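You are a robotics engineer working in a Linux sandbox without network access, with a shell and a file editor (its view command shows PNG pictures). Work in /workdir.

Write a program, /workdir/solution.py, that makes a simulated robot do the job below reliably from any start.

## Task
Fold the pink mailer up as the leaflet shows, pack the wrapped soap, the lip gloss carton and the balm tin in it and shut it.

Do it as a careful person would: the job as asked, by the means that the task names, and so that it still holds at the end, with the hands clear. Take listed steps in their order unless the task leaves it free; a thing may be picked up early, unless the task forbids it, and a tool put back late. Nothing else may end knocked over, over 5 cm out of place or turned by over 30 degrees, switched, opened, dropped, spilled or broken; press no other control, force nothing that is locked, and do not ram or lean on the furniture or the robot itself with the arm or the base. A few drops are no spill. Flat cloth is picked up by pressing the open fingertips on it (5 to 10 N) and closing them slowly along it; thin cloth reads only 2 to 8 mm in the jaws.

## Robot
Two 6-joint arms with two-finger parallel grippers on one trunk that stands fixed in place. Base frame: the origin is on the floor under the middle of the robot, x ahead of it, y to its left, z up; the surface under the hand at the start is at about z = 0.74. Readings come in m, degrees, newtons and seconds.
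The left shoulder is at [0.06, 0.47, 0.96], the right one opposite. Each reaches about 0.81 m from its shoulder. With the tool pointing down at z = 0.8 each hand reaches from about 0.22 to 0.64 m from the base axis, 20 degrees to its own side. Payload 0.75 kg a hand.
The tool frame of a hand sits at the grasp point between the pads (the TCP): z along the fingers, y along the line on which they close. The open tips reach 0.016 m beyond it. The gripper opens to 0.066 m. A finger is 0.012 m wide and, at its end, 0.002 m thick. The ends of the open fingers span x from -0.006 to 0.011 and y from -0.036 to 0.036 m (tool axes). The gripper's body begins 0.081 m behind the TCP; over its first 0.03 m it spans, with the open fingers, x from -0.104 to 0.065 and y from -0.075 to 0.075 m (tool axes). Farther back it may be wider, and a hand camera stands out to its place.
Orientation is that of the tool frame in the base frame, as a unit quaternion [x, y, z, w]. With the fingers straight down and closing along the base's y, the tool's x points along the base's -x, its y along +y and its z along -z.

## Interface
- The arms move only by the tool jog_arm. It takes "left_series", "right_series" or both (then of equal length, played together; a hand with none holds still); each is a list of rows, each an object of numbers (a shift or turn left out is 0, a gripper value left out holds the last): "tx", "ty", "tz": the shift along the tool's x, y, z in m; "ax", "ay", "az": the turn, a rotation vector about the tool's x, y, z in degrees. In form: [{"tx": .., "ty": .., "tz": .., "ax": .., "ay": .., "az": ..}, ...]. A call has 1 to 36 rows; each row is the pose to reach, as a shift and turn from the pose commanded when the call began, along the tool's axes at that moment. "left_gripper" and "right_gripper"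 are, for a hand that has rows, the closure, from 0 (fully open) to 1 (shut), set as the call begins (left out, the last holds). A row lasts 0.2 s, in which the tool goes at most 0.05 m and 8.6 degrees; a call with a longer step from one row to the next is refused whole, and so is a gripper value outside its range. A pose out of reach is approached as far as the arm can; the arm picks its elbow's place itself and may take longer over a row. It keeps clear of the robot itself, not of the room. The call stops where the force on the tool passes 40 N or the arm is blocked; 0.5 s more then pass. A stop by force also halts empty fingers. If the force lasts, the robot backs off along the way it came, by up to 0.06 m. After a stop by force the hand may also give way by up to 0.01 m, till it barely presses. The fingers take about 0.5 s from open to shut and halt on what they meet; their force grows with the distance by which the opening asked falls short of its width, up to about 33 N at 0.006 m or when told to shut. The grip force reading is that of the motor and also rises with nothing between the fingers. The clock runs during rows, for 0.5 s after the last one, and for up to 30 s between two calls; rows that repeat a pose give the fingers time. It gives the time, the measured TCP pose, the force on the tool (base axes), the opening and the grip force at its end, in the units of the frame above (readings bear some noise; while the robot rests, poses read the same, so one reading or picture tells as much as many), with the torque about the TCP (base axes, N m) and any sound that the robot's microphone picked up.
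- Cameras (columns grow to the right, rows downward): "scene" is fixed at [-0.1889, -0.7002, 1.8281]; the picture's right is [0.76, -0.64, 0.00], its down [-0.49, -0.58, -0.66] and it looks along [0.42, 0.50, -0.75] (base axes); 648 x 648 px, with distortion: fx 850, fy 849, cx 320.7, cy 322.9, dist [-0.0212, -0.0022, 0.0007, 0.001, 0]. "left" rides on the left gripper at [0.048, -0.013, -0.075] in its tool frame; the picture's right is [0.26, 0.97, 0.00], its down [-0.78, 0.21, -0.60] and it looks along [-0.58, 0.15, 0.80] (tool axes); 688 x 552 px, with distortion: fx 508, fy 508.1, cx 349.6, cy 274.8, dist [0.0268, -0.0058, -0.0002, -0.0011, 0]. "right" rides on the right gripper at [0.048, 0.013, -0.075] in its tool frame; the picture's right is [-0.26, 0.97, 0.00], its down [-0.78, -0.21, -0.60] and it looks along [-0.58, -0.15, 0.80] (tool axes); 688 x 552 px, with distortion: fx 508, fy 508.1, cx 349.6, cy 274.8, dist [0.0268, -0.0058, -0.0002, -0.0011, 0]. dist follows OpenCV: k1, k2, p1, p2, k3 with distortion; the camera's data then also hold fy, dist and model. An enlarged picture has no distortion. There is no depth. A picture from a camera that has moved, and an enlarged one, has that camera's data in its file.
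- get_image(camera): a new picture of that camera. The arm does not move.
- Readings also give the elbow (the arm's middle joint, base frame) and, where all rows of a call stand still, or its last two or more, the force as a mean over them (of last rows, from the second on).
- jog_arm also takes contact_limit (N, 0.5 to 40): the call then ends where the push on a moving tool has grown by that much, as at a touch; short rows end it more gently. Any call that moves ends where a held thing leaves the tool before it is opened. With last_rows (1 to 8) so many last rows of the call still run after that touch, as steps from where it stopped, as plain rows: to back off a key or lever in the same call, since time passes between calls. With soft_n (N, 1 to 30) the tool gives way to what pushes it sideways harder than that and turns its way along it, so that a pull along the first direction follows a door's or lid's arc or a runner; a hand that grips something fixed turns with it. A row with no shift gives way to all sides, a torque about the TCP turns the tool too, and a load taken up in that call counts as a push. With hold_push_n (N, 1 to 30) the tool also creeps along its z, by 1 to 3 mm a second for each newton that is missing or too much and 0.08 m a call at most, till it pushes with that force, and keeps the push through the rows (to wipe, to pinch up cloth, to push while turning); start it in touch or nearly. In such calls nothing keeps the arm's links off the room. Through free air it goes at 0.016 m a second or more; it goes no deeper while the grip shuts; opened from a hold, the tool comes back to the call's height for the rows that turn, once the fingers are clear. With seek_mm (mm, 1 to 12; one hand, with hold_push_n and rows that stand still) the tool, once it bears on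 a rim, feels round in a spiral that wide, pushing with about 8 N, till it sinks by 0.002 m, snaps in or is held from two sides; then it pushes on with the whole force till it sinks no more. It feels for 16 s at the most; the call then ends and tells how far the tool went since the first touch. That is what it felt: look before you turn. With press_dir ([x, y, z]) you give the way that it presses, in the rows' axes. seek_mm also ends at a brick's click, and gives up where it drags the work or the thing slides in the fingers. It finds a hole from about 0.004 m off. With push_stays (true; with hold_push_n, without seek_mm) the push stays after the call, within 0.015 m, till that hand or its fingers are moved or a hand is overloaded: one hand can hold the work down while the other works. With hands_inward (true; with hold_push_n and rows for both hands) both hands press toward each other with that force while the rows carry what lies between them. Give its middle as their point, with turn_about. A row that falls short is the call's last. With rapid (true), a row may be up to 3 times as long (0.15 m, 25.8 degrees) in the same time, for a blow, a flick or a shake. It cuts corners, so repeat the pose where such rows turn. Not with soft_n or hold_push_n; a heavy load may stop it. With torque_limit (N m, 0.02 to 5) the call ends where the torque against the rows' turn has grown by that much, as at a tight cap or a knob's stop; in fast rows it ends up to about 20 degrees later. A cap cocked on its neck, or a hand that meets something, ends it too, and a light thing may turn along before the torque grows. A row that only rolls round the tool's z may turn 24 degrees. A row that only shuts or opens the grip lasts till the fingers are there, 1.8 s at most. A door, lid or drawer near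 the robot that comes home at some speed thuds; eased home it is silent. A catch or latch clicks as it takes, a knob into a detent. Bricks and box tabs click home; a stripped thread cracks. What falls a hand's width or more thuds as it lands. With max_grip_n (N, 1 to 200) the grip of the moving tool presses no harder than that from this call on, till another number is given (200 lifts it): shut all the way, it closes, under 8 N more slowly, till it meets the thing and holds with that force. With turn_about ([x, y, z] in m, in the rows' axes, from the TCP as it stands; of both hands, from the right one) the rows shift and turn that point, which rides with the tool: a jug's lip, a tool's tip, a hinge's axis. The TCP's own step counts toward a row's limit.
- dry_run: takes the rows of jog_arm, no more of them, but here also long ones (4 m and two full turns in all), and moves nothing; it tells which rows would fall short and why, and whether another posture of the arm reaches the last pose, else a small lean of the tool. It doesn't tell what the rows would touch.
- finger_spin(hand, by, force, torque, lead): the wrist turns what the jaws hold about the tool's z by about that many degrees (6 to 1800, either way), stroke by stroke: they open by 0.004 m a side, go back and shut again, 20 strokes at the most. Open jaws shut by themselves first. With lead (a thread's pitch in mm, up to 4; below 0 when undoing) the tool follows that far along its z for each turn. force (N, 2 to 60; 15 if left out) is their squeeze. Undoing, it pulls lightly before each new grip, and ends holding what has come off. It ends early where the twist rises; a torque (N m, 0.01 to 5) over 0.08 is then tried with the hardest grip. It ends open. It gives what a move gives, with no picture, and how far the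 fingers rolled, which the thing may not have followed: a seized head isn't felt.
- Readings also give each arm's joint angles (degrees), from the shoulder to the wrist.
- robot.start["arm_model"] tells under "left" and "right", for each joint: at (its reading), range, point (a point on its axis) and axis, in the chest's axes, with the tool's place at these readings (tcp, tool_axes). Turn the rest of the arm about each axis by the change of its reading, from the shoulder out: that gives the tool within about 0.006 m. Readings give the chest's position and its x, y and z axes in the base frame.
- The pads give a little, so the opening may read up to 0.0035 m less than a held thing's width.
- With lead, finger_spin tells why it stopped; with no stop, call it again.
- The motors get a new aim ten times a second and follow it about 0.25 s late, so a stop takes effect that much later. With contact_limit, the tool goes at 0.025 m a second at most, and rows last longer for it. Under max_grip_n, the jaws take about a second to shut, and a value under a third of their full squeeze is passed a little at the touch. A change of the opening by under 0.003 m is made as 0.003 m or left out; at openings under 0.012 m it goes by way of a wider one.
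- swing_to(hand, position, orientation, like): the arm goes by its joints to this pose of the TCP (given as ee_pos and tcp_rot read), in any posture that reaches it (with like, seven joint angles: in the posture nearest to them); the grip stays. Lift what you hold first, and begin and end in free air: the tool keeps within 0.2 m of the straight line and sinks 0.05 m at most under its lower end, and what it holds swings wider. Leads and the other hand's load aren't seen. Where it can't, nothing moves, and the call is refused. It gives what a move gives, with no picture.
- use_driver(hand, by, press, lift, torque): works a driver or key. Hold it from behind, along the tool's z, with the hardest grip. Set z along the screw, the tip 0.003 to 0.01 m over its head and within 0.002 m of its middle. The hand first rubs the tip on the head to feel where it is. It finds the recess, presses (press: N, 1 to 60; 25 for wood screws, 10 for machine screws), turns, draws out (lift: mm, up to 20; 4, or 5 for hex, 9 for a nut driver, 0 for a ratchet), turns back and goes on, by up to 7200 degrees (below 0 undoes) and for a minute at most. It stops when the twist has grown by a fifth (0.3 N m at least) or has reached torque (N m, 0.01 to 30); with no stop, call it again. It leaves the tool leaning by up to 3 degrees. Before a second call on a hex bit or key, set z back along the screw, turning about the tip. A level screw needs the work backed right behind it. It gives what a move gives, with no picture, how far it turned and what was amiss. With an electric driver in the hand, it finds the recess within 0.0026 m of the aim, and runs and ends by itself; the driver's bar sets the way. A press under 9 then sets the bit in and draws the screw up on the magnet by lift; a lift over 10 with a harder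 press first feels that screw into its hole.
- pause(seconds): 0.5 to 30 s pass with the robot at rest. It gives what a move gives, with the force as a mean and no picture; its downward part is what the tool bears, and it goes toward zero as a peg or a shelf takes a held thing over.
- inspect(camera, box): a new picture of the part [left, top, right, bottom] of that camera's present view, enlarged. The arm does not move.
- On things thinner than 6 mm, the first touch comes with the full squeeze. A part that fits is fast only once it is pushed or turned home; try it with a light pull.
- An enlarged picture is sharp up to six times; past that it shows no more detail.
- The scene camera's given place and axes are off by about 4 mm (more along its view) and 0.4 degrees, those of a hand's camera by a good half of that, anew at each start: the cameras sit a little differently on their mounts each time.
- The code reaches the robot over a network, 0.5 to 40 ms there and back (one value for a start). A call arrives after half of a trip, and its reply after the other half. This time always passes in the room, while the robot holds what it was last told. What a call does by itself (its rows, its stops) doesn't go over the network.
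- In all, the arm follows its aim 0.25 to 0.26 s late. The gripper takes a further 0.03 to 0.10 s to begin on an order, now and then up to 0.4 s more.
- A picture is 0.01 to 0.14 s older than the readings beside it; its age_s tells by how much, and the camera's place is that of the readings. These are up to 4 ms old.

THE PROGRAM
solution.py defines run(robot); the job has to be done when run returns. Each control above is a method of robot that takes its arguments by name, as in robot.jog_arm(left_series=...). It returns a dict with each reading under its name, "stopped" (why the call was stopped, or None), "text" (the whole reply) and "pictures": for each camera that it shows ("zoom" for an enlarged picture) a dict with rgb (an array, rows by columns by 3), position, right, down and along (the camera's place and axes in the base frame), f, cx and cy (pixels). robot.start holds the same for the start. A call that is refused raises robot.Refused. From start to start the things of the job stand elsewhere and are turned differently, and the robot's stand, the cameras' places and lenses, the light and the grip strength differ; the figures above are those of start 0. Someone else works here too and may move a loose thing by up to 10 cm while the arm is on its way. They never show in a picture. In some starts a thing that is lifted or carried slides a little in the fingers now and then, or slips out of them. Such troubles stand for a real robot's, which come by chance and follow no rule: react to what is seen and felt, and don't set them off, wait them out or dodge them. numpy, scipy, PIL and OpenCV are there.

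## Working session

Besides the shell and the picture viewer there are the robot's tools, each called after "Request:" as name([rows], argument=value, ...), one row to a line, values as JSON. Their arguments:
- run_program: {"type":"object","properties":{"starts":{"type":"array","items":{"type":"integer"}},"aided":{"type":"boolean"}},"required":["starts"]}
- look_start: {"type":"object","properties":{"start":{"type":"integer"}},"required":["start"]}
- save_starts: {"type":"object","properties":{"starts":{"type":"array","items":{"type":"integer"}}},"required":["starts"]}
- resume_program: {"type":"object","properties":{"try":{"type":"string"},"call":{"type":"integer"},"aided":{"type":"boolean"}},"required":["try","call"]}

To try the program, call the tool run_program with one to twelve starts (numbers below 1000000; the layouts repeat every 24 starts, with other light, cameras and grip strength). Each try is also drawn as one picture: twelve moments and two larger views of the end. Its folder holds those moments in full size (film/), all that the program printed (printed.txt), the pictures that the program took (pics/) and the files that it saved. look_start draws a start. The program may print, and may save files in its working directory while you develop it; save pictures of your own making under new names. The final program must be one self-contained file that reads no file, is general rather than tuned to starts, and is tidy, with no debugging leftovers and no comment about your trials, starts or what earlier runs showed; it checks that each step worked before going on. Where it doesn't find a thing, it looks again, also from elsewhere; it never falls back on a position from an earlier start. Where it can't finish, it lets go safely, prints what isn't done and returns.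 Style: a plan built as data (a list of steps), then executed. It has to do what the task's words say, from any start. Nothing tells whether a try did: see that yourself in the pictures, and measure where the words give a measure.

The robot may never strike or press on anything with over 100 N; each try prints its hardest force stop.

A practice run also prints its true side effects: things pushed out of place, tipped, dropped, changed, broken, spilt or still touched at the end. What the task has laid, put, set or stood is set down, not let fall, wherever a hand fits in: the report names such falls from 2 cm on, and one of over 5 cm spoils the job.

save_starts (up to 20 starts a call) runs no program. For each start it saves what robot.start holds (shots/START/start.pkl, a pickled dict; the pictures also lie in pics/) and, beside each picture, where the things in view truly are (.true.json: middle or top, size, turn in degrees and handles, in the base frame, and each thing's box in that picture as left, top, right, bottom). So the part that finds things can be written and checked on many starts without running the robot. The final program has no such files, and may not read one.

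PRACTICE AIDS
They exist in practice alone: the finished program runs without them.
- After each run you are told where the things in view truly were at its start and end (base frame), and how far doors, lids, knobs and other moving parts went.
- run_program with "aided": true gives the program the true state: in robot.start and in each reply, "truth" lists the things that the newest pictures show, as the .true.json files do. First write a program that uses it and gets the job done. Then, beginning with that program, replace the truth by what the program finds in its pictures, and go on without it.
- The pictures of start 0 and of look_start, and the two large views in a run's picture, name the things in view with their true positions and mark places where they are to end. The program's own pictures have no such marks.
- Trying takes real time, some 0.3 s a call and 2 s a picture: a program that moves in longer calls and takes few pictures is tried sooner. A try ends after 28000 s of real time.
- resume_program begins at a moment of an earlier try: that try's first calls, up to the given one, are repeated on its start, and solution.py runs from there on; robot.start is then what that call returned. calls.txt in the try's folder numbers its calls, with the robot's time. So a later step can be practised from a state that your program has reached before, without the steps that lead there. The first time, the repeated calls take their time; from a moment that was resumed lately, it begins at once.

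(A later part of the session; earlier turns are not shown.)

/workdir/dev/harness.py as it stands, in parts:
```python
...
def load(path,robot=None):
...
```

```bash
cd /workdir; cat src/10_geometry.py src/20_arm.py
```

```text
import cv2
import numpy as np
from scipy import ndimage
from scipy.optimize import least_squares
from scipy.spatial.transform import Rotation

# Lengths are in metres and angles in degrees unless a name says otherwise.
MM = 0.001
TABLE = 0.74
HANDS = ("left", "right")
EX, EY, EZ = np.eye(3)


class Trouble(Exception):
    """A step that could not be done."""


# ---------------------------------------------------------------- geometry

def unit(v):
    v = np.asarray(v, float)
    return v / np.linalg.norm(v)


def turn(axis, degrees):
    return cv2.Rodrigues(np.asarray(axis, float) * np.radians(degrees))[0]


def pose(R, p=(0, 0, 0)):
    T = np.eye(4)
    T[:3, :3], T[:3, 3] = R, p
    return T


def shift(x=0.0, y=0.0, z=0.0):
    return pose(np.eye(3), (x, y, z))


def flat(x, y, yaw, z=0.0):
    return pose(turn(EZ, yaw), (x, y, z))


def yaw_of(T):
    return np.degrees(np.arctan2(T[1, 0], T[0, 0]))


def inv(T):
    return pose(T[:3, :3].T, -T[:3, :3].T @ T[:3, 3])


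def apply(T, points):
    return np.asarray(points, float) @ T[:3, :3].T + T[:3, 3]


def twist(x):
    """The pose of a shift (m) and a rotation vector (radians)."""
    return pose(cv2.Rodrigues(np.array(x[3:6], float))[0], x[:3])


def rotvec(R):
    return Rotation.from_matrix(R[:3, :3]).as_rotvec()


def apart(A, B):
    """Distance and angle between two poses."""
    cosine = (np.trace(A[:3, :3].T @ B[:3, :3]) - 1) / 2
    return np.linalg.norm(A[:3, 3] - B[:3, 3]), np.degrees(np.arccos(np.clip(cosine, -1, 1)))


def blend(A, B, s):
    R = A[:3, :3] @ cv2.Rodrigues(rotvec(A[:3, :3].T @ B[:3, :3]) * s)[0]
    return pose(R, A[:3, 3] * (1 - s) + B[:3, 3] * s)


def wrap(degrees, period=360):
    return (degrees + period / 2) % period - period / 2


def soften(r):
    """Residuals under a Cauchy loss."""
    return np.sign(r) * np.sqrt(np.log1p(r * r))


def facing(heading, tilt, roll=0.0):
    """Tool axes: fingers tilted from straight down toward a heading, then rolled.

    With no roll the jaws close along a level line and the camera is underneath."""
    return turn(EZ, heading) @ turn(EY, 180 - tilt) @ turn(EZ, roll)


# ---------------------------------------------------------------- one arm

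UPPER_ARM, FOREARM, WRIST_TO_TCP, ELBOW_BEND = 0.3059, 0.3, 0.1997, 11.23
JOINT_LOW = np.array([-172, -100, 16, -170, -100, -170.0])
JOINT_HIGH = np.array([172, 67.5, 172, 170, 122, 170.0])
JOINT_FRICTION = np.array([0.2, 1.1, 0.5, 0.3, 0.3, 0.32])    # degrees of lag
JOINT_SAG = np.array([0.0, 0.2, 0.1, 0.6, 0.6, 0.0])          # degrees per N m
FULL_OPENING = 0.066
TIP_X, TIP_Z = 0.0032, 0.0159


def tip(finger=0, opening=FULL_OPENING):
    """The end of a finger (-1 or 1 along the tool's y; 0 is between them), in tool axes."""
    return np.array([TIP_X, finger * opening / 2, TIP_Z])


class Arm:
    """Kinematics of an arm, with what has been learnt of its offsets and friction."""

    def __init__(self, name):
        self.name = name
        self.sense = -1 if name == "left" else 1
        self.shoulder = np.array([0.06, -0.47 * self.sense, 0.96])
        self.offset = np.zeros(6)          # true joint angles less their readings
        self.camera = np.eye(4)            # the camera's true pose in the tool frame
        self.bias = np.zeros((2, 6))       # lag that the model misses, going down and up
        self.lead = np.zeros(6)            # the way that each joint was last driven
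        self.joints = self.aim = self.command = None
        self.opening = FULL_OPENING

    def chain(self, q):
        """The joints' axes, points on them and the tool's pose."""
        R1 = turn(EZ, self.sense * q[0])
        elbow = self.shoulder + R1 @ turn(EY, q[1] + ELBOW_BEND)[:, 2] * UPPER_ARM
        R2 = R1 @ turn(EY, q[1] + q[2])
        wrist = elbow + R2[:, 2] * FOREARM
        R3 = R2 @ turn(EZ, self.sense * q[3])
        R = R3 @ turn(EY, q[4]) @ turn(EZ, self.sense * q[5])
        axes = np.array([self.sense * EZ, R1[:, 1], R1[:, 1],
                         self.sense * R2[:, 2], R3[:, 1], self.sense * R[:, 2]])
        points = np.array([self.shoulder, self.shoulder, elbow, wrist, wrist, wrist])
        return axes, points, pose(R, wrist + R[:, 2] * WRIST_TO_TCP)

    def tool(self, q=None):
        return self.chain(self.joints if q is None else q)[2]

    def jacobian(self, q):
        """Shift of the TCP for a degree of each joint."""
        axes, points, T = self.chain(q)
        return np.cross(axes, T[:3, 3] - points).T * np.radians(1)

    def solve(self, T):
        """Joint angles for a tool pose, or None where it is out of reach."""
        w = T[:3, 3] - WRIST_TO_TCP * T[:3, 2] - self.shoulder
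        d = np.linalg.norm(w)
        if not 0.05 < d < UPPER_ARM + FOREARM:
            return None
        heading = np.degrees(np.arctan2(w[1], w[0]))
        bend = np.degrees(np.arccos((d * d - UPPER_ARM ** 2 - FOREARM ** 2) / (2 * UPPER_ARM * FOREARM)))
        lean = np.degrees(np.arctan2(np.hypot(w[0], w[1]), w[2])
                          - np.arccos((d * d + UPPER_ARM ** 2 - FOREARM ** 2) / (2 * UPPER_ARM * d)))
        R = (turn(EZ, heading) @ turn(EY, lean + bend)).T @ T[:3, :3]
        roll, pitch, spin = np.degrees([np.arctan2(R[1, 2], R[0, 2]), np.arccos(np.clip(R[2, 2], -1, 1)),
                                        np.arctan2(R[2, 1], -R[2, 0])])
        return np.array([self.sense * heading, lean - ELBOW_BEND, bend + ELBOW_BEND,
                         self.sense * roll, pitch, self.sense * spin])

    def margin(self, T):
        """Degrees that a pose leaves to the joints' limits and to a straight wrist."""
        q = self.solve(T)
        if q is None:
            return -90.0
        q = q - self.offset
        return min((q - JOINT_LOW).min(), (JOINT_HIGH - q).min(), q[4] - 8)

    def weight_torque(self, q):
        axes, points, T = self.chain(q)
        masses = ((0.79, 0.3 * points[1] + 0.7 * points[2], 1), (0.73, (points[2] + points[3]) / 2, 2),
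                  (0.115, points[3] + 0.04 * T[:3, 2], 4), (0.6, apply(T, (-0.015, 0, -0.1)), 5))
        torque = np.zeros(6)
        for mass, centre, last in masses:
            lever = centre - points[:last + 1]
            torque[:last + 1] += 9.81 * mass * (lever[:, 0] * axes[:last + 1, 1] - lever[:, 1] * axes[:last + 1, 0])
        return torque

    def order(self, q, lead):
        """The pose to command for the joints to come to rest at q when driven the ways of lead."""
        up = (lead + 1) / 2
        lag = JOINT_SAG * self.weight_torque(q) - JOINT_FRICTION * lead + self.bias[0] * (1 - up) + self.bias[1] * up
        return self.tool(q - self.offset - lag)

    def read(self, reply):
        """Take the joints from a reply, refined by the finer reading of the TCP."""
        q = np.array(reply[self.name + "_joint angles"], float)[[0, 1, 3, 4, 5, 6]]
        J = self.jacobian(q)
        miss = np.array(reply[self.name + "_ee_pos"]) - self.tool(q)[:3, 3]
        q += J.T @ np.linalg.solve(J @ J.T + np.eye(3) * (0.12 * MM / 0.05) ** 2, miss)
        self.joints = q + self.offset
        self.opening = reply[self.name + "_opening"]

    def rest(self):
        """The robot holds the arm where it is read."""
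        self.command = self.tool(self.joints - self.offset)
        self.aim, self.lead = self.joints.copy(), np.zeros(6)

    def learn(self, moved):
        """Take up the lag seen after a move through free air."""
        for j in np.flatnonzero((abs(self.lead) > 0.99) & moved):
            self.bias[int(self.lead[j] > 0), j] += np.clip(0.85 * (self.joints[j] - self.aim[j]), -0.6, 0.6)
        self.bias = np.clip(self.bias, -1.2, 1.2)


# ---------------------------------------------------------------- both arms

class Rig:
    """Moves both arms along paths of true tool poses."""

    def __init__(self, robot):
        self.robot = robot
        self.arms = {name: Arm(name) for name in HANDS}
        self.note(robot.start)
        for arm in self.arms.values():
            arm.rest()
            arm.camera = inv(arm.command) @ camera_pose(robot.start["pictures"][arm.name])

    def note(self, reply):
        self.reply = reply
        for arm in self.arms.values():
            arm.read(reply)

    def anchor(self, names=HANDS):
        """Make the commanded poses known."""
        for arm in (self.arms[name] for name in names):
            self.note(self.robot.swing_to(
                hand=arm.name, position=arm.command[:3, 3].tolist(),
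                orientation=Rotation.from_matrix(arm.command[:3, :3]).as_quat().tolist()))

    def picture(self, camera):
        return self.robot.get_image(camera=camera)["pictures"][camera]

    def send(self, orders, jaws, **options):
        """Play commanded poses; tell whether they ran to their end."""
        count = len(next(iter(orders.values())))
        for first in range(0, count, 36):
            call = dict(options)
            for name, poses in orders.items():
                steps = [inv(self.arms[name].command) @ T for T in poses[first:first + 36]]
                call[name + "_series"] = [
                    dict(zip(("tx", "ty", "tz", "ax", "ay", "az"), [*S[:3, 3].tolist(), *np.degrees(rotvec(S)).tolist()]))
                    for S in steps]
                if name in jaws:
                    call[name + "_gripper"] = float(np.clip(1 - jaws[name] / FULL_OPENING, 0, 1))
            self.note(self.robot.jog_arm(**call))
            if self.reply["stopped"] and "commanded pose is now the measured" in self.reply["stopped"]:
                for arm in self.arms.values():
                    arm.rest()
                return False
            for name, poses in orders.items():
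                self.arms[name].command = poses[first:first + 36][-1]
            if "out of reach" in self.reply["text"]:
                for name in orders:
                    self.arms[name].rest()
                self.anchor(orders)
                return False
        return True

    def play(self, tracks, jaws=None, wait=0, free=False, **options):
        """Follow rows of true joint angles, leading each joint by its friction."""
        jaws = jaws or {}
        arms = [self.arms[name] for name in set(tracks) | set(jaws)]
        count = max([len(rows) for rows in tracks.values()] + [1])
        before = {arm.name: arm.joints.copy() for arm in arms}
        orders = {arm.name: [arm.command] for arm in arms}
        for k in range(count):
            goals, leads = {}, {}
            for arm in arms:
                rows = tracks.get(arm.name, [arm.aim])
                goals[arm] = rows[min(k, len(rows) - 1)]
                leads[arm] = np.clip(arm.lead + (goals[arm] - arm.aim) / 0.04, -1, 1)
            if any((abs(leads[arm] - arm.lead) * JOINT_FRICTION)[:3].max() > 0.6 for arm in arms):
                self.extend(orders, {arm.name: arm.order(arm.aim, leads[arm]) for arm in arms})
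            for arm in arms:
                arm.aim, arm.lead = goals[arm], leads[arm]
            self.extend(orders, {arm.name: arm.order(arm.aim, arm.lead) for arm in arms})
        done = self.send({name: poses[1:] + poses[-1:] * wait for name, poses in orders.items()}, jaws, **options)
        if done and free:
            for arm in arms:
                arm.learn(abs(arm.joints - before[arm.name]) > 0.15)
        return done

    @staticmethod
    def extend(orders, poses):
        """Add one pose for each hand, in as many rows as the longest step needs."""
        gaps = [apart(orders[name][-1], T) for name, T in poses.items()]
        count = int(max(max(d / 0.047, a / 8.0) for d, a in gaps)) + 1
        for name, T in poses.items():
            last = orders[name][-1]
            orders[name] += [blend(last, T, (k + 1) / count) for k in range(count)]

    def reach(self, name, T):
        q = self.arms[name].solve(T)
        if q is None:
            raise Trouble(f"a pose is out of the {name} hand's reach")
        return q

    def line(self, ways, speed=0.05, **options):
        """Go straight through the poses given for each hand; the hands pass theirs together."""
        ways = {name: [way] if isinstance(way, np.ndarray) else list(way) for name, way in ways.items()}
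        at = {name: self.arms[name].tool(self.arms[name].aim) for name in ways}
        tracks = {name: [] for name in ways}
        for k in range(max(map(len, ways.values()))):
            to = {name: way[min(k, len(way) - 1)] for name, way in ways.items()}
            longest = max(max(d, a * 0.0015) for d, a in (apart(at[name], to[name]) for name in ways))
            count = int(longest / (0.2 * speed) + 0.8) or 1
            for name in ways:
                tracks[name] += [self.reach(name, blend(at[name], to[name], (i + 1) / count)) for i in range(count)]
            at = to
        return self.play(tracks, **options)

    def glide(self, ways, **options):
        """Go through the poses given for each hand by turning the joints evenly."""
        ways = {name: [way] if isinstance(way, np.ndarray) else list(way) for name, way in ways.items()}
        at = {name: self.arms[name].aim for name in ways}
        tracks = {name: [] for name in ways}
        legs = max(map(len, ways.values()))
        for k in range(legs):
            to = {name: self.reach(name, way[min(k, len(way) - 1)]) for name, way in ways.items()}
            count = int(max((abs(to[name] - at[name]) / (3.5, 3.5, 4.5, 6, 6, 7)).max() for name in ways)) + 1
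            shares = list((np.arange(count) + 1) / count)
            if k == legs - 1:
                shares[-1:] = [1 - 0.4 / count, 1 - 0.1 / count, 1]
            for name in ways:
                tracks[name] += [at[name] + (to[name] - at[name]) * s for s in shares]
            at = to
        return self.play(tracks, **{"free": True, **options})

    def settle(self, *names, within=0.6 * MM):
        """Correct hands that stand in free air until they are where they were sent."""
        for _ in range(4):
            orders = {}
            for arm in (self.arms[name] for name in names):
                miss, J = arm.aim - arm.joints, arm.jacobian(arm.aim)
                if np.linalg.norm(J @ miss) > within:
                    wrong = np.linalg.norm(J, axis=0) * abs(miss) > within / 3
                    arm.lead[wrong] = np.sign(miss[wrong])
                    orders[arm.name] = wrong
            if not orders:
                return
            self.play({name: [self.arms[name].aim] for name in orders})
            for name, wrong in orders.items():
                self.arms[name].learn(wrong)

    def jaws(self, openings, wait=3, **options):
        return self.play({}, jaws=openings, wait=wait, **options)
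```

```bash
cd /workdir; cat src/30_camera.py src/40_blank.py src/45_mailer.py src/50_survey.py
```

```text
# ---------------------------------------------------------------- cameras

def camera_pose(picture):
    R = np.column_stack([picture["right"], picture["down"], picture["along"]])
    return pose(Rotation.from_matrix(R).as_matrix(), picture["position"])


def pixels(picture, points):
    """Where points, given in the camera's axes, lie in the picture."""
    depth = np.maximum(points[..., 2], 1e-3)
    x, y = points[..., 0] / depth, points[..., 1] / depth
    if picture.get("dist") is not None:
        k1, k2, p1, p2, _ = picture["dist"]
        r2 = np.minimum(x * x + y * y, 2)
        gain = 1 + k1 * r2 + k2 * r2 * r2
        x, y = (x * gain + 2 * p1 * x * y + p2 * (r2 + 2 * x * x),
                y * gain + p1 * (r2 + 2 * y * y) + 2 * p2 * x * y)
    return np.stack([picture["cx"] + picture["f"] * x, picture["cy"] + picture.get("fy", picture["f"]) * y], -1)


def sample(image, at):
    at = np.clip(at, -1e4, 1e4).astype(np.float32)
    return cv2.remap(image, at[..., 0], at[..., 1], cv2.INTER_LINEAR, borderMode=cv2.BORDER_REPLICATE)


def in_view(picture, at, border=3):
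    height, width = picture["rgb"].shape[:2]
    return (at[..., 0] > border) & (at[..., 0] < width - 1 - border) & \
        (at[..., 1] > border) & (at[..., 1] < height - 1 - border)


def edge_normals(picture, T, points, along, inside):
    """Picture places of edge points and the normals there that lead away from the inside points."""
    at = pixels(picture, apply(T, points))
    tangent = pixels(picture, apply(T, points + 1e-4 * along)) - at
    normal = tangent[:, ::-1] * (1, -1) / (np.linalg.norm(tangent, axis=1, keepdims=True) + 1e-12)
    return at, normal * np.sign(((at - pixels(picture, apply(T, inside))) * normal).sum(1, keepdims=True))


def finger_outline():
    """Points, directions and inner points of the open fingers' ends as the hand's camera sees them."""
    points, along = [], []
    for side in (-1, 1):
        for share, back in zip(np.linspace(0.15, 0.85, 8), np.linspace(2, 16, 8)):
            points += [(8.05 - 9.67 * share, side * 33, 15.9),
                       (-1.62 - 0.352 * back, side * (33 + 0.095 * back), 15.9 - back),
                       (8.05 + 0.209 * back, side * (35.9 + 0.408 * back), 15.9 - back)]
            along += [(1, 0, 0), (-0.352, side * 0.095, -1), (0.209, side * 0.408, -1)]
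    points = np.array(points) * MM
    return points, np.array(along, float), np.sign(points) * (0, 0.034, 0) + (0.002, 0, 0.006)


def fit_mount(pictures, camera):
    """The camera's pose in the tool frame, from where the open fingers show in its pictures."""
    points, along, inside = finger_outline()
    greys = [cv2.GaussianBlur(p["rgb"].astype(np.float32).mean(2), (0, 0), 0.8) for p in pictures]
    x = np.zeros(6)
    for span in (40, 25, 12, 6, 3):
        at, normal = edge_normals(pictures[0], inv(camera @ twist(x)), points, along, inside)
        steps = np.arange(-span, span + 0.01, 0.25)
        rise = 0
        for grey in greys:
            profile = sample(grey, at[:, None] + steps[:, None] * normal[:, None])
            rise += ndimage.gaussian_filter1d(profile, 3, order=1) / (ndimage.minimum_filter1d(profile, 25) + 40)
        seen = at + steps[rise.argmax(1), None] * normal

        def misses(x):
            across = ((pixels(pictures[0], apply(inv(camera @ twist(x)), points)) - seen) * normal).sum(1)
            return np.r_[soften(across / max(span / 6, 0.5)), x[:3] / 0.0025, x[3:] / 0.004]
        x = least_squares(misses, x, x_scale=0.003).x
    return camera @ twist(x)


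def pink_map(picture):
    """A picture that is positive on the pink card, and the brightness as a share of the card's."""
    if "pink" not in picture:
        smooth = cv2.GaussianBlur(picture["rgb"].astype(np.float32), (0, 0), 0.8) + 8
        red, green, blue = np.moveaxis(smooth, 2, 0)
        hue, light = np.log(blue / green) + 0.9 * np.log(red / green), smooth.max(2)
        lit = light > 0.35 * np.percentile(light, 80)
        wood = min(np.percentile(hue[lit], 15), -0.12)
        rosy = lit & (hue > max(wood + 0.3, 0.05))
        card = np.median(hue[rosy]) if rosy.sum() > 500 else 0.27
        light /= np.median(light[rosy]) if rosy.sum() > 500 else 200
        picture["hue"] = ((hue - wood) / (card - wood)).astype(np.float32)
        picture["light"] = light
        picture["pink"] = np.minimum(picture["hue"] - 0.6, light - 0.55).astype(np.float32)
    return picture["pink"], picture["light"]


# ---------------------------------------------------------------- the flat blank
# The mailer's frame lies on the table under the middle of its floor: x (u) runs to the
# right along the front wall, y (v) toward the lid.

CARD = 3 * MM
HALF_OUTLINE = np.array([
    (0, -111), (6, -113), (9.5, -117), (11, -122), (90.6, -122), (90.6, -120.4), (120, -118.4), (145, -104.8),
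    (145, -66.4), (141.4, -62.4), (141.4, -60.5), (156.4, -60.5), (156.4, -56.4), (224.4, -53.2), (224.4, -42),
    (227.5, -40), (227.5, -22), (224.4, -20), (224.4, 20), (227.5, 22), (227.5, 40), (224.4, 42), (224.4, 53.2),
    (156.4, 56.4), (156.4, 60.5), (141.4, 60.5), (141.4, 62.4), (145, 66.4), (145, 104.4), (120, 118.2),
    (90.6, 120.2), (90.6, 122.6), (82, 122.6), (82, 125), (91, 126.6), (100, 131), (108.4, 137), (116.4, 144.6),
    (124.4, 154.4), (130.4, 162.6), (136, 173), (136, 211.6), (82, 230), (82, 237.2), (77.4, 237.2), (77.4, 273),
    (75.4, 281.6), (70.4, 288.8), (63.6, 293), (57, 294), (0, 294)]) * MM
OUTLINE = np.vstack([HALF_OUTLINE[:-1], (HALF_OUTLINE * (-1, 1))[:0:-1]])
SLOTS = [(np.array([(-2.3, -12.3), (-2.3, 12.3), (2.3, 12.3), (2.3, -12.3)]) + (u, v)) * MM
         for u in (-86.9, 86.9) for v in (-31, 31)]


def along_polygon(polygon, step, shortest=4 * MM):
    """Points spread over a polygon's sides, and the sides' directions."""
    points, along = [], []
    for a, b in zip(polygon, np.roll(polygon, -1, 0)):
        length = np.linalg.norm(b - a)
        if length >= shortest:
            count = max(1, int(length / step))
            points += [a + (b - a) * (k + 0.5) / count for k in range(count)]
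            along += [(b - a) / length] * count
    return np.array(points), np.array(along)


def blank_edges():
    parts = [along_polygon(OUTLINE, 4 * MM)] + [along_polygon(slot, 8 * MM) for slot in SLOTS]
    points, along = (np.vstack(rows) for rows in zip(*parts))
    points, along = np.insert(points, 2, CARD, 1), np.insert(along, 2, 0, 1)
    return points, along, points + np.cross(EZ, along) * MM


def match_blank(picture, T, span):
    """Find the blank's edges near where they would be with the blank at T in the camera's axes."""
    pink, light = pink_map(picture)
    points, along, inside = blank_edges()
    at, normal = edge_normals(picture, T, points, along, inside)
    steps = np.arange(-span, span + 0.01, 0.5 if span < 12 else 1)
    profile = sample(pink, at[:, None] + steps[:, None] * normal[:, None])
    leaves = (profile[:, :-1] > 0) & (profile[:, 1:] <= 0)
    where = steps[:-1] + (steps[1] - steps[0]) * profile[:, :-1] / np.where(leaves, -np.diff(profile), 1)
    if span > 8:
        leaves &= sample(light, at[:, None] + (where + 14)[..., None] * normal[:, None]) > 0.3
    nearest = np.arange(len(at)), np.where(leaves, abs(where), 1e9).argmin(1)
    found = leaves[nearest] & in_view(picture, at) & (apply(T, points)[:, 2] > 0.03)
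    return points[found], (at + where[nearest][:, None] * normal)[found], normal[found]


def blank_misses(picture, T, match):
    points, seen, normal = match
    return ((pixels(picture, apply(T, points)) - seen) * normal).sum(1)


def fit_blank(picture, guess, slack=(0.02, 0.1), spans=(70, 50, 35, 20, 10, 5, 3)):
    """The blank's pose in the camera's axes, and the edges that agree with it."""
    x = np.zeros(6)
    for span in spans:
        match = match_blank(picture, twist(x) @ guess, span)
        x = least_squares(lambda x: np.r_[soften(blank_misses(picture, twist(x) @ guess, match) / max(span / 6, 0.6)),
                                          x[:3] / slack[0], x[3:] / slack[1]],
                          x, max_nfev=15, x_scale=[0.01] * 3 + [0.05] * 3).x
    T = twist(x) @ guess
    good = abs(blank_misses(picture, T, match)) < 1.2
    return T, tuple(part[good] for part in match)


def table_view(picture, image, step=0.004, z=TABLE):
    """An image of a fixed camera, seen from straight above: rows along x, columns along y."""
    x, y = np.meshgrid(np.arange(0, 0.9, step), np.arange(-0.65, 0.7, step), indexing="ij")
    at = pixels(picture, apply(inv(camera_pose(picture)), np.stack([x, y, np.full_like(x, z)], -1)))
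    return sample(image, at), in_view(picture, at, 0), (0, -0.65)


def find_blank(picture):
    """The flat blank's pose on the table in the scene picture, and the share of it that shows."""
    step = 0.004
    pink, light = pink_map(picture)
    score = np.where(pink > 0, 1.0, np.where((picture["hue"] < 0.35) & (light > 0.4), -1.0, 0)).astype(np.float32)
    view, shown, corner = table_view(picture, score, step)
    view = cv2.copyMakeBorder(view * shown, 85, 85, 85, 85, cv2.BORDER_CONSTANT)
    best = (-1e9,)
    for yaw in range(-180, 180, 3):
        shape = np.zeros((171, 171), np.float32)
        corners = (OUTLINE @ turn(EZ, yaw)[:2, :2].T / step + 85)[:, ::-1]
        cv2.fillPoly(shape, [np.round(corners * 16).astype(np.int32)], 1, shift=4)
        fit = cv2.matchTemplate(view, 2 * shape - cv2.dilate(shape, np.ones((9, 9))), cv2.TM_CCORR) / shape.sum()
        row, column = np.unravel_index(fit.argmax(), fit.shape)
        best = max(best, (fit.max(), corner[0] + row * step, corner[1] + column * step, yaw))
    x, seeing = np.array(best[1:]), inv(camera_pose(picture))
    for span in (10, 6, 4, 3):
        match = match_blank(picture, seeing @ flat(*x, TABLE), span)
        if len(match[0]) < 30:
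            return flat(*x, TABLE), 0.0
        x = least_squares(lambda x: soften(blank_misses(picture, seeing @ flat(*x, TABLE), match)),
                          x, x_scale=(0.01, 0.01, 3)).x
    return flat(*x, TABLE), (abs(blank_misses(picture, seeing @ flat(*x, TABLE), match)) < 1.5).sum() / len(blank_edges()[0])


def calibrate(arms, views, guess):
    """Joint offsets of both arms and the blank's pose, from hand pictures of the flat blank.

    A view is an arm, its joint readings, and the blank's pose in that camera with its edges."""
    start = np.r_[guess[:2, 3], yaw_of(guess), TABLE]

    def misses(x, floor):
        out = [(x[:4] - start) / (0.012, 0.012, 1.5, 0.002), (x[4:].reshape(2, 6) / (2, 1.5, 1.5, 4, 4, 4)).ravel()]
        for arm, readings, seen, match in views:
            offset = x[4:10] if arm.name == "left" else x[10:]
            error = inv(seen) @ inv(arm.tool(readings + offset) @ arm.camera) @ flat(*x[:4])
            points = match[0]
            middle = points.mean(0)
            out.append(soften(np.r_[(apply(error, middle) - middle) / 0.0012, rotvec(error) / 0.004] / floor) * floor)
        return np.concatenate(out)
    x = np.r_[start, arms["left"].offset, arms["right"].offset]
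    for floor in (20, 4, 2):
        x = least_squares(misses, x, args=(floor,), x_scale=np.r_[0.01, 0.01, 1, 0.01, np.ones(12)]).x
    spread = np.sqrt(np.mean(misses(x, 2)[16:] ** 2))
    return flat(*x[:4]), {"left": x[4:10], "right": x[10:]}, spread


# ---------------------------------------------------------------- the mailer's panels

def both_halves(half):
    return half + [(-u, v) for u, v in half[::-1] if u]


def panel_table():
    """For each panel: its parent, a point of its crease, the way out from it, and its outline (mm, laid flat)."""
    table = {
        "floor": (None, (0, 0), (0, 0), both_halves([(94, -59.5), (94, 59.5)])),
        "front wall": ("floor", (0, -59.5), (0, -1),
                       both_halves([(0, -111), (6, -113), (9.5, -117), (11, -122), (90.6, -122), (90.6, -59.5)])),
        "back wall": ("floor", (0, 59.5), (0, 1), both_halves([(90.6, 59.5), (90.6, 122.5), (82, 122.5)])),
        "lid": ("back wall", (0, 122.5), (0, 1), both_halves([(82, 122.5), (82, 230), (82, 237), (77.4, 237)])),
        "tuck flap": ("lid", (0, 237), (0, 1), both_halves(
            [(77.4, 237), (77.4, 273), (75.4, 281.6), (70.4, 288.8), (63.6, 293), (57, 294)]))}
    ear = [(90.6, 62.4), (141.4, 62.4), (145, 66.4), (145, 104.6), (120, 118.3), (90.6, 120.3)]
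    for side, sense in (("left", -1), ("right", 1)):
        for name, parent, crease, outline in (
                ("front ear", "front wall", 90.6, [(u, -v) for u, v in ear[::-1]]),
                ("back ear", "back wall", 90.6, ear),
                ("outer wall", "floor", 94, [(94, -60.5), (157, -60.5), (157, -56.4), (157, 56.4), (157, 60.5), (94, 60.5)]),
                ("wall top", side + " outer wall", 157, [(157, -56.4), (164, -56.1), (164, 56.1), (157, 56.4)]),
                ("inner wall", side + " wall top", 164, [
                    (164, -56.1), (224.4, -53.2), (224.4, -42), (227.5, -40), (227.5, -22), (224.4, -20), (224.4, 20),
                    (227.5, 22), (227.5, 40), (224.4, 42), (224.4, 53.2), (164, 56.1)]),
                ("lid wing", "lid", 82, [(82, 125), (91, 126.6), (100, 131), (108.4, 137), (116.4, 144.6), (124.4, 154.4),
                                         (130.4, 162.6), (136, 173), (136, 211.6), (82, 230)])):
            table[f"{side} {name}"] = (parent, (sense * crease, 0), (sense, 0), [(sense * u, v) for u, v in outline[::sense]])
    return {name: (parent, np.array([*point, 1.5]) * MM, np.array([*out, 0.0]), np.array(outline) * MM)
            for name, (parent, point, out, outline) in table.items()}


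PANELS = panel_table()


def panel_poses(angles):
    """For each panel, the pose that takes it from the flat blank to its folded place."""
    poses = {}
    for name, (parent, point, out, _) in PANELS.items():
        if parent is None:
            poses[name] = np.eye(4)
        else:
            R = turn(np.cross(out, EZ), angles.get(name, 0.0))
            poses[name] = poses[parent] @ pose(R, point - R @ point)
    return poses
# ---------------------------------------------------------------- getting to know the place

def parked(name):
    return pose(facing(0, 0), (0.32, 0.47 if name == "left" else -0.42, 1.0))


def survey_poses(arm, blank):
    """Poses of varied wrist angles from which a hand's camera sees the flat blank."""
    poses = []
    for swing, tilt, roll, u, v in ((-35, 35, -80, 0.08, 0.04), (-30, 20, -30, 0.02, -0.02), (0, 5, 10, 0.08, 0.1),
                                    (25, 40, 20, 0.04, 0.06), (35, 30, 80, 0.1, 0.02), (0, 35, 110, 0.06, 0.05)):
        target = apply(blank, (arm.sense * u, v, 0))
        bearing = np.degrees(np.arctan2(*(target - arm.shoulder)[1::-1]))
        options = []
        for more_tilt in (0, 10, 20, 30):
            for share in (1, 0.7, 0.4):
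                R = facing(bearing + arm.sense * swing * share, tilt + more_tilt, arm.sense * roll * share)
                sight = R @ arm.camera[:3, 2]
                for distance in (0.22, 0.28, 0.36, 0.45):
                    T = pose(R, target - distance * sight - R @ arm.camera[:3, 3])
                    body = apply(T, [(0, 0, 0.016), (0, 0.08, -0.08), (0, -0.08, -0.08), (-0.11, 0, -0.1), (0.07, 0, -0.08)])
                    if arm.margin(T) > 8 and body[:, 2].min() > TABLE + 0.07 and body[:, 0].max() < 0.58 and \
                            (body[body[:, 0] < 0.23, 2] > 0.9).all():
                        options.append((more_tilt / 10 + 4 * (1 - share) + distance * 10, T))
        if options:
            poses.append(min(options, key=lambda option: option[0])[1])
    return poses


def survey(rig):
    """Find the flat blank and calibrate both arms and their cameras on it."""
    rig.anchor()
    rig.glide({name: parked(name) for name in HANDS})
    scene = rig.picture("scene")
    blank, share = find_blank(scene)
    if share < 0.2:
        raise Trouble("the flat mailer was not found")
    views = []
    for name, arm in rig.arms.items():
        pictures, error = [], np.eye(4)
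        for T in survey_poses(arm, blank):
            rig.glide({name: T})
            picture = rig.picture(name)
            seen, match = fit_blank(picture, inv(arm.tool() @ arm.camera) @ blank)
            pictures.append(picture)
            if len(match[0]) > 60:
                views.append((arm, arm.joints - arm.offset, seen, match))
        arm.camera = fit_mount(pictures, arm.camera)
        rig.glide({name: parked(name)})
    blank, offsets, spread = calibrate(rig.arms, views, blank)
    for name, arm in rig.arms.items():
        change = offsets[name] - arm.offset
        arm.offset, arm.aim, arm.joints = offsets[name], arm.aim + change, arm.joints + change
    return blank, scene, views, spread
```

```bash
cd /workdir; cat dev/harness.py dev/mk.sh dev/lib.py dev/coll.py
```

```text
# ------------------------------------------------ development harness
import pickle, json, os, copy
np.set_printoptions(suppress=True, linewidth=200, precision=1)
class Spy:
    def __init__(s, robot, n=0):
        s._r=robot; s.n=n; s.start=robot.start; s.Refused=robot.Refused; s.T={}; s.log=[]; s._take(robot.start)
    def _take(s,r):
        s.now={t['name']:t for t in r.get('truth',[])}; s.T.update(s.now)
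    def __getattr__(s,k):
        f=getattr(s._r,k)
        def g(**kw):
            s.n+=1
            r=f(**kw); s._take(r)
            if r.get('stopped'): P('STOP',s.n,r['stopped'][:90])
            odd=[l[:260] for l in r.get('text','').split('\n') if not l.startswith(('time_s','left_','right_','chest','left joints','right joints','taken','truth','stopped','stops so far'))]
            if odd and k!='inspect': P('NOTE',s.n,odd)
            return r
        return g
LOG=open('log.txt','w')
def P(*a,out=True):
    if out: print(*a)
    print(*a,file=LOG,flush=True)
def short(n): return ''.join(w[0] if w not in('wing','lid','top','tuck') else w[:2] for w in n.replace('pink mailer ','').split())
def true_angles(spy): return {short(n):v['now'] for n,v in spy.now.items() if 'now' in v}
def show(spy,tag='',out=True):
    m=spy.now.get('pink mailer')
    P(f'#{spy.n}',tag,(m['centre'],m['yaw'],m['tilt']) if m else None,' '.join(f"{n}={v:.0f}" for n,v in sorted(true_angles(spy).items()) if abs(v)>0.9),out=out)
def true_box(spy):
    t=spy.now; m=t['pink mailer']
    loc={'right outer wall':(0.094,0),'left outer wall':(-0.094,0),'front wall':(0,-0.0595),'back wall':(0,0.0595)}
    A=[(0,0)];Bp=[m['centre'][:2]]
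    for k,v in loc.items():
        if 'pink mailer '+k in t: A.append(v);Bp.append(t['pink mailer '+k]['pivot'][:2])
    A=np.array(A);Bp=np.array(Bp);a=A-A.mean(0);b=Bp-Bp.mean(0)
    yaw=np.degrees(np.arctan2((a[:,0]*b[:,1]-a[:,1]*b[:,0]).sum(),(a*b).sum())) if len(A)>3 else m['yaw']
    return flat(*(Bp.mean(0)-turn(EZ,yaw)[:2,:2]@A.mean(0)),yaw,0.74)
def save(name,spy,obj):
    rig=obj if isinstance(obj,Rig) else obj.rig
    r=rig.robot; rig.robot=None; rep=rig.reply; rig.reply={k:v for k,v in rep.items() if k!='pictures'}
    def plain(o):
        if isinstance(o,(Rig,Arm)) or type(o).__name__ in('Job','Mailer'): return ('OBJ',type(o).__name__,{k:plain(v) for k,v in o.__dict__.items()})
        if isinstance(o,dict): return {k:plain(v) for k,v in o.items()}
        return o
    pickle.dump((spy.n,plain(obj)),open(f'ck_{name}.pkl','wb')); rig.robot=r; rig.reply=rep
    P('CK',name,spy.n)
def load(path,robot=None):
    n,o=pickle.load(open('/workdir/runs/'+path,'rb'))
    def build(o):
        if isinstance(o,tuple) and len(o)==3 and isinstance(o[0],str) and o[0]=='OBJ':
            x=object.__new__(globals()[o[1]]); x.__dict__.update({k:build(v) for k,v in o[2].items()}); return x
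        if isinstance(o,dict): return {k:build(v) for k,v in o.items()}
        return o
    o=build(o)
    if robot is None: return o
    spy=Spy(robot,n); (o if isinstance(o,Rig) else o.rig).robot=spy
    return spy,o
def miss(rig,h):
    a=rig.arms[h]; return (a.tool()[:3,3]-a.tool(a.aim)[:3,3])*1000
def put(R,p,point):
    return pose(R,np.asarray(p,float)-R@point)
def relook(rig,h,B,spans=(50,35,20,10,5,3)):
    a=rig.arms[h]; pic=rig.picture(h); cam=a.tool()@a.camera
    seen,match=fit_blank(pic,inv(cam)@B,slack=(0.003,0.01),spans=spans)
    N=cam@seen; e=inv(B)@N; P('relook',len(match[0]),e[:3,3]*1000,np.degrees(rotvec(e)))
    return N
def low_finger(R,d):
    return 1 if (R[:,1]@np.asarray(d,float))>0 else -1
def lowest(R,finger,opening):
    pts=np.array([(x,s*(opening/2+y),TIP_Z) for x in(-0.0016,0.008) for y in(0,0.0025) for s in((finger,) if finger else(-1,1))])
    z=pts@R[2]; return pts[z<z.min()+0.0004].mean(0)
def hp(B,u,v,z,heading,tilt,roll=0,point=None,opening=0):
    R=facing(heading,tilt,roll)
    if point is None: point=lowest(R,0,opening)
    return B@put(R,np.array([u,v,z])*MM,point)
def bearing(rig,h,B,u,v):
    p=apply(B,(u*MM,v*MM,0))-rig.arms[h].shoulder; return np.degrees(np.arctan2(p[1],p[0]))-yaw_of(B)
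def where(rig,h,B,point=None):
    a=rig.arms[h]; T=inv(B)@a.tool()
    return apply(T,lowest(T[:3,:3],0,a.opening) if point is None else point)*1000
def pinch_lift(spy,rig,B,edge,out,name,press,force,gap=4,pre=-2.2,angles=(30,),h='left',speed=0.03,verbose=True):
    L=rig.arms[h]; d=np.array([np.cos(np.radians(out)),np.sin(np.radians(out)),0]); edge=np.array([*edge,0])*MM; gap*=MM
    def Hr(roll,a,z,op):
        R=facing(out,a,roll); return B@put(R,edge+d*(gap-0.066)+(0,0,z),tip(low_finger(R,-d),op))
    roll=max((90,-90),key=lambda r:min(L.margin(Hr(r,0,0,.066)),L.margin(Hr(r,angles[-1],0,.066)))-0.01*abs(L.solve(Hr(r,0,0,.066))[5]))
    H=lambda *a:Hr(roll,*a)
    def tips():
        T=inv(B)@L.tool(); s=low_finger(T[:3,:3],-d)
        return [np.array([(p-edge)@d,p[2]])*1000 for p in (apply(T,tip(s,L.opening)),apply(T,tip(-s,L.opening)))]
    def st(a):
        if verbose: P(a,*tips(),rig.reply[h+'_ft_force'][2],L.opening,rig.reply[h+'_grasp_force'],true_angles(spy).get(name))
    rig.glide({h:H(pre,0.04,0.066)},jaws={h:0.066}); B=relook(rig,h,B); rig.line({h:H(pre,0.008,0.066)},free=True); rig.settle(h); B=relook(rig,h,B,(10,5,3))
    z=0.003-press*MM
    rig.line({h:H(pre,z,0.066)},speed=0.012); st('down')
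    op=0.066-gap-0.001
    rig.line({h:H(pre,z,op)},speed=0.012,jaws={h:0},wait=2,max_grip_n=force); st('pinch')
    for a in angles:
        rig.line({h:H(a,z,op)},speed=speed); st(a)
        if rig.reply[h+'_grasp_force']<0.8: break
    rig.line({h:H(a,z,0.066)},jaws={h:0.066},wait=1,max_grip_n=200)
    rig.line({h:H(a,0.06,0.066)}); show(spy,'up')
    return B
#!/bin/bash
# usage: dev/mk.sh < experiment  -> solution.py
cd /workdir; cat src/[1-8]*.py dev/harness.py - > solution.py; python3 -m py_compile solution.py
import glob,os,sys
_src=''.join(open(f).read() for f in sorted(glob.glob('/workdir/src/[1-8]*.py')))
exec(compile(_src,'src','exec'))
import pickle,json
np.set_printoptions(suppress=True, linewidth=200, precision=1)
def load_pic(path):
    path=path.replace('.png','').replace('.json','')
    d=json.load(open(path+'.json')); d['rgb']=cv2.imread(path+'.png')[:,:,::-1].copy(); return d
def truth(n):
    out={}
    for f in glob.glob(f'/workdir/shots/{n}/pics/*.true.json'):
        for t in json.load(open(f))['things']: out[t['name']]=t
    return out
from scipy.optimize import nnls
from scipy.spatial import ConvexHull
def boxpts(x,y,z): return np.array([(a,b,c) for a in x for b in y for c in z],float)*MM
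def hand_parts(opening):
    h=opening/2/MM; P={}
    for s in(-1,1):
        P[f'f{s}']=np.vstack([boxpts((-1.6,8.05),(s*h,s*(h+2.5)),(15.9,)),boxpts((-25,24),(s*(h+5.8),s*(h+27.5)),(-45,))])
        P[f'c{s}']=boxpts((-27,27),(s*(h+3),s*(h+28)),(-45,-75))
    P['rail']=boxpts((-20,22),(-77,77),(-70,-92))
    P['motor']=boxpts((-30,30),(-35,35),(-92,-200))
    P['cam']=boxpts((20,65),(-30,30),(-68,-105))
    P['stalk']=np.vstack([boxpts((-30,),(-20,20),(-100,-140)),boxpts((-70,),(-20,20),(-110,-140))])
    P['block']=np.vstack([boxpts((-62,),(-22,22),(-100,-135)),boxpts((-105,),(-22,22),(-83,-120))])
    return P
def dist(A,B):
    ca,cb=A.mean(0),B.mean(0)
    D=(A[:,None]-B[None]).reshape(-1,3)*1000
    w=3000; M=np.vstack([D.T,np.full(len(D),w)])
    x,_=nnls(M,np.array([0,0,0,w],float),maxiter=500)
    return np.linalg.norm(D.T@x/x.sum())
def hand_at(T,opening): return {k:apply(T,v) for k,v in hand_parts(opening).items()}
def panels_at(B,angles):
    out={}
    for n,T in panel_poses(angles).items():
        o=PANELS[n][3]; o=o[ConvexHull(o).vertices]
        out[n]=apply(B@T,np.vstack([np.insert(o,2,0,1),np.insert(o,2,CARD,1)]))
    return out
def gaps(A,B,limit=30):
    out=[]
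    for a,p in A.items():
        for b,q in B.items():
            if max((p.min(0)-q.max(0)).max(),(q.min(0)-p.max(0)).max())*1000>limit: continue
            d=dist(p,q)
            if d<limit: out.append((round(d,1),a,b))
    return sorted(out)
def draw(groups,eye,target,size=420,scale=1100,img=None):
    z=unit(np.array(target)-eye); x=unit(np.cross(z,EZ if abs(z[2])<0.999 else EY)); y=np.cross(z,x); R=np.array([x,y,z])
    im=np.full((size,size,3),235,np.uint8); zb=np.full((size,size),1e9,np.float32); gx,gy=np.meshgrid(np.arange(size),np.arange(size))
    for parts,col in groups:
        for p in parts.values():
            c=(p-target)@R.T; H=ConvexHull(c,qhull_options='QJ')
            for s,e in zip(H.simplices,H.equations):
                if e[2]>-1e-3: continue
                m=np.zeros((size,size),np.uint8); cv2.fillConvexPoly(m,np.round((c[s,:2]*scale+size/2)*16).astype(np.int32),1,shift=4); m=m>0
                d=-(e[3]+e[0]*(gx[m]-size/2)/scale+e[1]*(gy[m]-size/2)/scale)/e[2]; d=np.clip(d,c[s,2].min(),c[s,2].max())
                k=d<zb[m]; ii=(gy[m][k],gx[m][k]); zb[ii]=d[k]; im[ii]=np.array(col)*(0.45+0.55*abs(e[:3]@unit((0.3,0.5,0.8))))
    return im
def views(groups,target,eyes=((0,0,1),(0,-1,0.001),(-0.6,-0.8,0.7)),**k):
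    return np.hstack([draw(groups,np.array(target)+e,np.array(target),**k) for e in eyes])
PINK,BLUE,GREEN=(255,150,170),(90,130,255),(90,200,110)
```

View /workdir/start0/pics/000_scene.png

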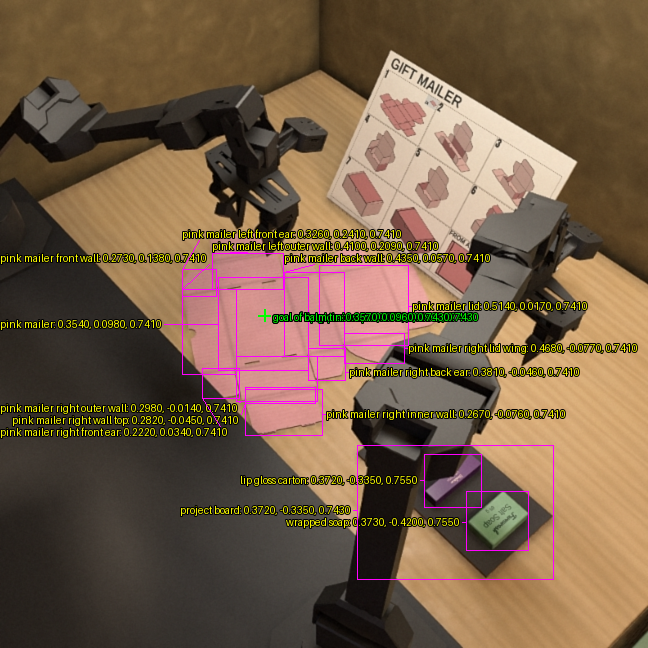

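```bash
cd /workdir; ls runs runs/020_start9 out pics; cat runs/020_start9/printed.txt | head -80; python3 - <<'E'
import json
d=json.load(open('shots/9/pics/000_scene.true.json'))
for t in d['things']: print(t)
E
```

```text
out:
010_start1.pkl
010_start9.pkl
m.png
m2.png

pics:

runs:
003_start4
004_start2
005_start4
006_start4
007_start4
008_start6
009_start9
010_start1
010_start9
011_start9
012_start9
013_start9
014_start9
015_start9
016_start9
017_start9
018_start9
019_start9
020_start9
021_start9

runs/020_start9:
calls.txt
ck_up.pkl
film
film.png
log.txt
pics
printed.txt
solution.py
relook 76 [ 1.4 -0.3  0.4] [ 0.3 -0.1  0.3]
relook 50 [ 0.9 -0.4  0.3] [ 0.3 -0.1  0.2]
down [-60.4   4.3] [4.8 1.8] 25.8 0.0653 0.0 0.0
pinch [-53.2   4.3] [-4.   2.5] 6.2 0.0493 2.9 0.2
5 [-52.2   4.8] [-6.5  8.6] 3.7 0.0458 7.2 6.6
10 [-46.6   6. ] [-15.1  11.5] 4.0 0.032 0.1 -0.2
#46 up ([0.392, 0.196, 0.742], -48.0, 0) 
relook 98 [ 1.7 10.3 -2. ] [-0.5  0.5  1.6]
relook 64 [-0.1 -1.  -0.2] [-0.  -0.1 -0.4]
STOP 55 stopped in row 5 (left hand): the force on the tool passed its limit at 40 N (the readings
NOTE 55 ['stops so far: 1, the hardest at 40 N']
down [-65.6   3.8] [0.3 0.7] -1.1 0.0659 0.0 0.1
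STOP 56 stopped in row 6 (left hand): the force on the tool passed its limit at 40 N (the readings
NOTE 56 ['stops so far: 2, the hardest at 40 N']
pinch [-63.2   3.7] [-4.7  0.6] 1.7 0.0586 5.5 0.1
NOTE 57 ['stops so far: 2, the hardest at 40 N']
10 [-65.8   4.2] [-8.5 12.7] 19.5 0.0579 0.0 0.2
NOTE 58 ['stops so far: 2, the hardest at 40 N']
NOTE 59 ['stops so far: 2, the hardest at 40 N']
#59 up ([0.4, 0.189, 0.742], -48.0, 0) 
NOTE 60 ['stops so far: 2, the hardest at 40 N']
relook 96 [ 8.6  2.5 -0.5] [0.3 0.  0.1]
NOTE 62 ['stops so far: 2, the hardest at 40 N']
NOTE 63 ['stops so far: 2, the hardest at 40 N']
NOTE 64 ['stops so far: 2, the hardest at 40 N']
relook 72 [-0.1 -0.1  0.8] [-0.1 -0.3 -0. ]
NOTE 66 ['stops so far: 2, the hardest at 40 N']
down [-63.5   3.8] [2.3 0.9] 24.9 0.0659 0.2 0.0
NOTE 67 ['stops so far: 2, the hardest at 40 N']
pinch [-63.1   3.7] [-0.7  1.1] 24.5 0.0624 6.9 0.0
NOTE 68 ['stops so far: 2, the hardest at 40 N']
10 [-64.9   4.1] [-4.3 13.6] 18.4 0.0614 4.5 13.1
NOTE 69 ['stops so far: 2, the hardest at 40 N']
20 [-65.2   4.4] [-7.9 24.7] 16.4 0.0608 6.4 25.3
NOTE 70 ['stops so far: 2, the hardest at 40 N']
30 [-63.3   5. ] [-12.8  33.5] 13.8 0.0579 3.7 35.6
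NOTE 71 ['stops so far: 2, the hardest at 40 N']
40 [-58.9   5.7] [-20.2  37.7] 10.8 0.0502 0.2 15.3
NOTE 72 ['stops so far: 2, the hardest at 40 N']
NOTE 73 ['stops so far: 2, the hardest at 40 N']
#73 up ([0.406, 0.183, 0.742], -49.0, 0) lbe=12
#74  ([0.406, 0.183, 0.742], -49.0, 0) lbe=12
CK up 74
{'name': 'pink mailer', 'centre': [0.357, 0.155, 0.741], 'size': [0.186, 0.118, 0.003], 'yaw': -78.0, 'tilt': 0, 'foot_top_z': [0.74, 0.743], 'box': [189, 235, 280, 320]}
{'name': 'wrapped soap', 'centre': [0.314, -0.269, 0.755], 'size': [0.075, 0.048, 0.018], 'yaw': 53.0, 'tilt': 0, 'foot_top_z': [0.746, 0.764], 'box': [310, 441, 350, 493]}
{'name': 'pink mailer inside', 'top': [0.361, 0.156, 0.743], 'size': [0.142, 0.091], 'yaw': -78.0}
{'name': 'lip gloss carton', 'centre': [0.381, -0.32, 0.755], 'size': [0.095, 0.022, 0.018], 'yaw': 53.0, 'tilt': 0, 'foot_top_z': [0.746, 0.764], 'box': [375, 444, 399, 509]}
{'name': 'balm tin', 'centre': [0.445, -0.369, 0.754], 'size': [0.048, 0.048, 0.017], 'yaw': 53.0, 'tilt': 0, 'foot_top_z': [0.746, 0.763], 'box': [424, 467, 458, 501]}
{'name': 'project board', 'centre': [0.381, -0.32, 0.743], 'size': [0.14, 0.26, 0.006], 'yaw': 53.0, 'tilt': 0, 'foot_top_z': [0.74, 0.746], 'box': [292, 426, 477, 538]}
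{'name': 'pink mailer right front ear', 'centre': [0.294, 0.023, 0.741], 'handles': [[0.303, 0.003, 0.741]], 'moves': 'turns', 'axis': [-0.98, -0.21, 0.0], 'pivot': [0.287, 0.048, 0.741], 'now': -0.0, 'shut_open': [90.0, 0.0]}
{'name': 'pink mailer front wall', 'centre': [0.269, 0.136, 0.741], 'moves': 'turns', 'axis': [-0.21, 0.98, 0.0], 'pivot': [0.299, 0.143, 0.741], 'now': 0.0, 'shut_open': [90.0, 0.0], 'box': [160, 264, 245, 330]}
{'name': 'pink mailer right outer wall', 'centre': [0.384, 0.033, 0.741], 'moves': 'turns', 'axis': [-0.98, -0.21, 0.0], 'pivot': [0.377, 0.064, 0.741], 'now': -0.0, 'shut_open': [90.0, 0.0], 'box': [301, 304, 325, 326]}
{'name': 'pink mailer right wall top', 'centre': [0.391, -0.001, 0.741], 'moves': 'turns', 'axis': [-0.98, -0.21, 0.0], 'pivot': [0.39, 0.002, 0.741], 'now': 0.0, 'shut_open': [90.0, 0.0], 'box': [297, 313, 325, 332]}
{'name': 'pink mailer right inner wall', 'centre': [0.398, -0.034, 0.741], 'handles': [[0.403, -0.057, 0.741]], 'moves': 'turns', 'axis': [-0.98, -0.21, 0.0], 'pivot': [0.392, -0.004, 0.741], 'now': 0.0, 'shut_open': [90.0, 0.0], 'box': [288, 315, 347, 370]}
{'name': 'pink mailer right back ear', 'centre': [0.469, 0.061, 0.741], 'handles': [[0.469, 0.039, 0.741]], 'moves': 'turns', 'axis': [-0.98, -0.21, 0.0], 'pivot': [0.465, 0.087, 0.741], 'now': 0.0, 'shut_open': [90.0, 0.0], 'box': [317, 285, 332, 307]}
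{'name': 'pink mailer back wall', 'centre': [0.446, 0.174, 0.741], 'moves': 'turns', 'axis': [0.21, -0.98, 0.0], 'pivot': [0.415, 0.168, 0.741], 'now': -0.0, 'shut_open': [90.0, 0.0], 'box': [242, 221, 289, 271]}
{'name': 'pink mailer left front ear', 'centre': [0.245, 0.25, 0.741], 'handles': [[0.245, 0.271, 0.741]], 'moves': 'turns', 'axis': [0.98, 0.21, 0.0], 'pivot': [0.249, 0.224, 0.741], 'now': -0.0, 'shut_open': [90.0, 0.0], 'box': [153, 249, 188, 280]}
{'name': 'pink mailer left outer wall', 'centre': [0.331, 0.277, 0.741], 'moves': 'turns', 'axis': [0.98, 0.21, 0.0], 'pivot': [0.337, 0.246, 0.741], 'now': -0.0, 'shut_open': [90.0, 0.0], 'box': [170, 218, 241, 263]}
{'name': 'pink mailer left wall top', 'centre': [0.323, 0.312, 0.741], 'moves': 'turns', 'axis': [0.98, 0.21, 0.0], 'pivot': [0.324, 0.308, 0.741], 'now': 0.0, 'shut_open': [90.0, 0.0], 'box': [170, 220, 213, 244]}
```

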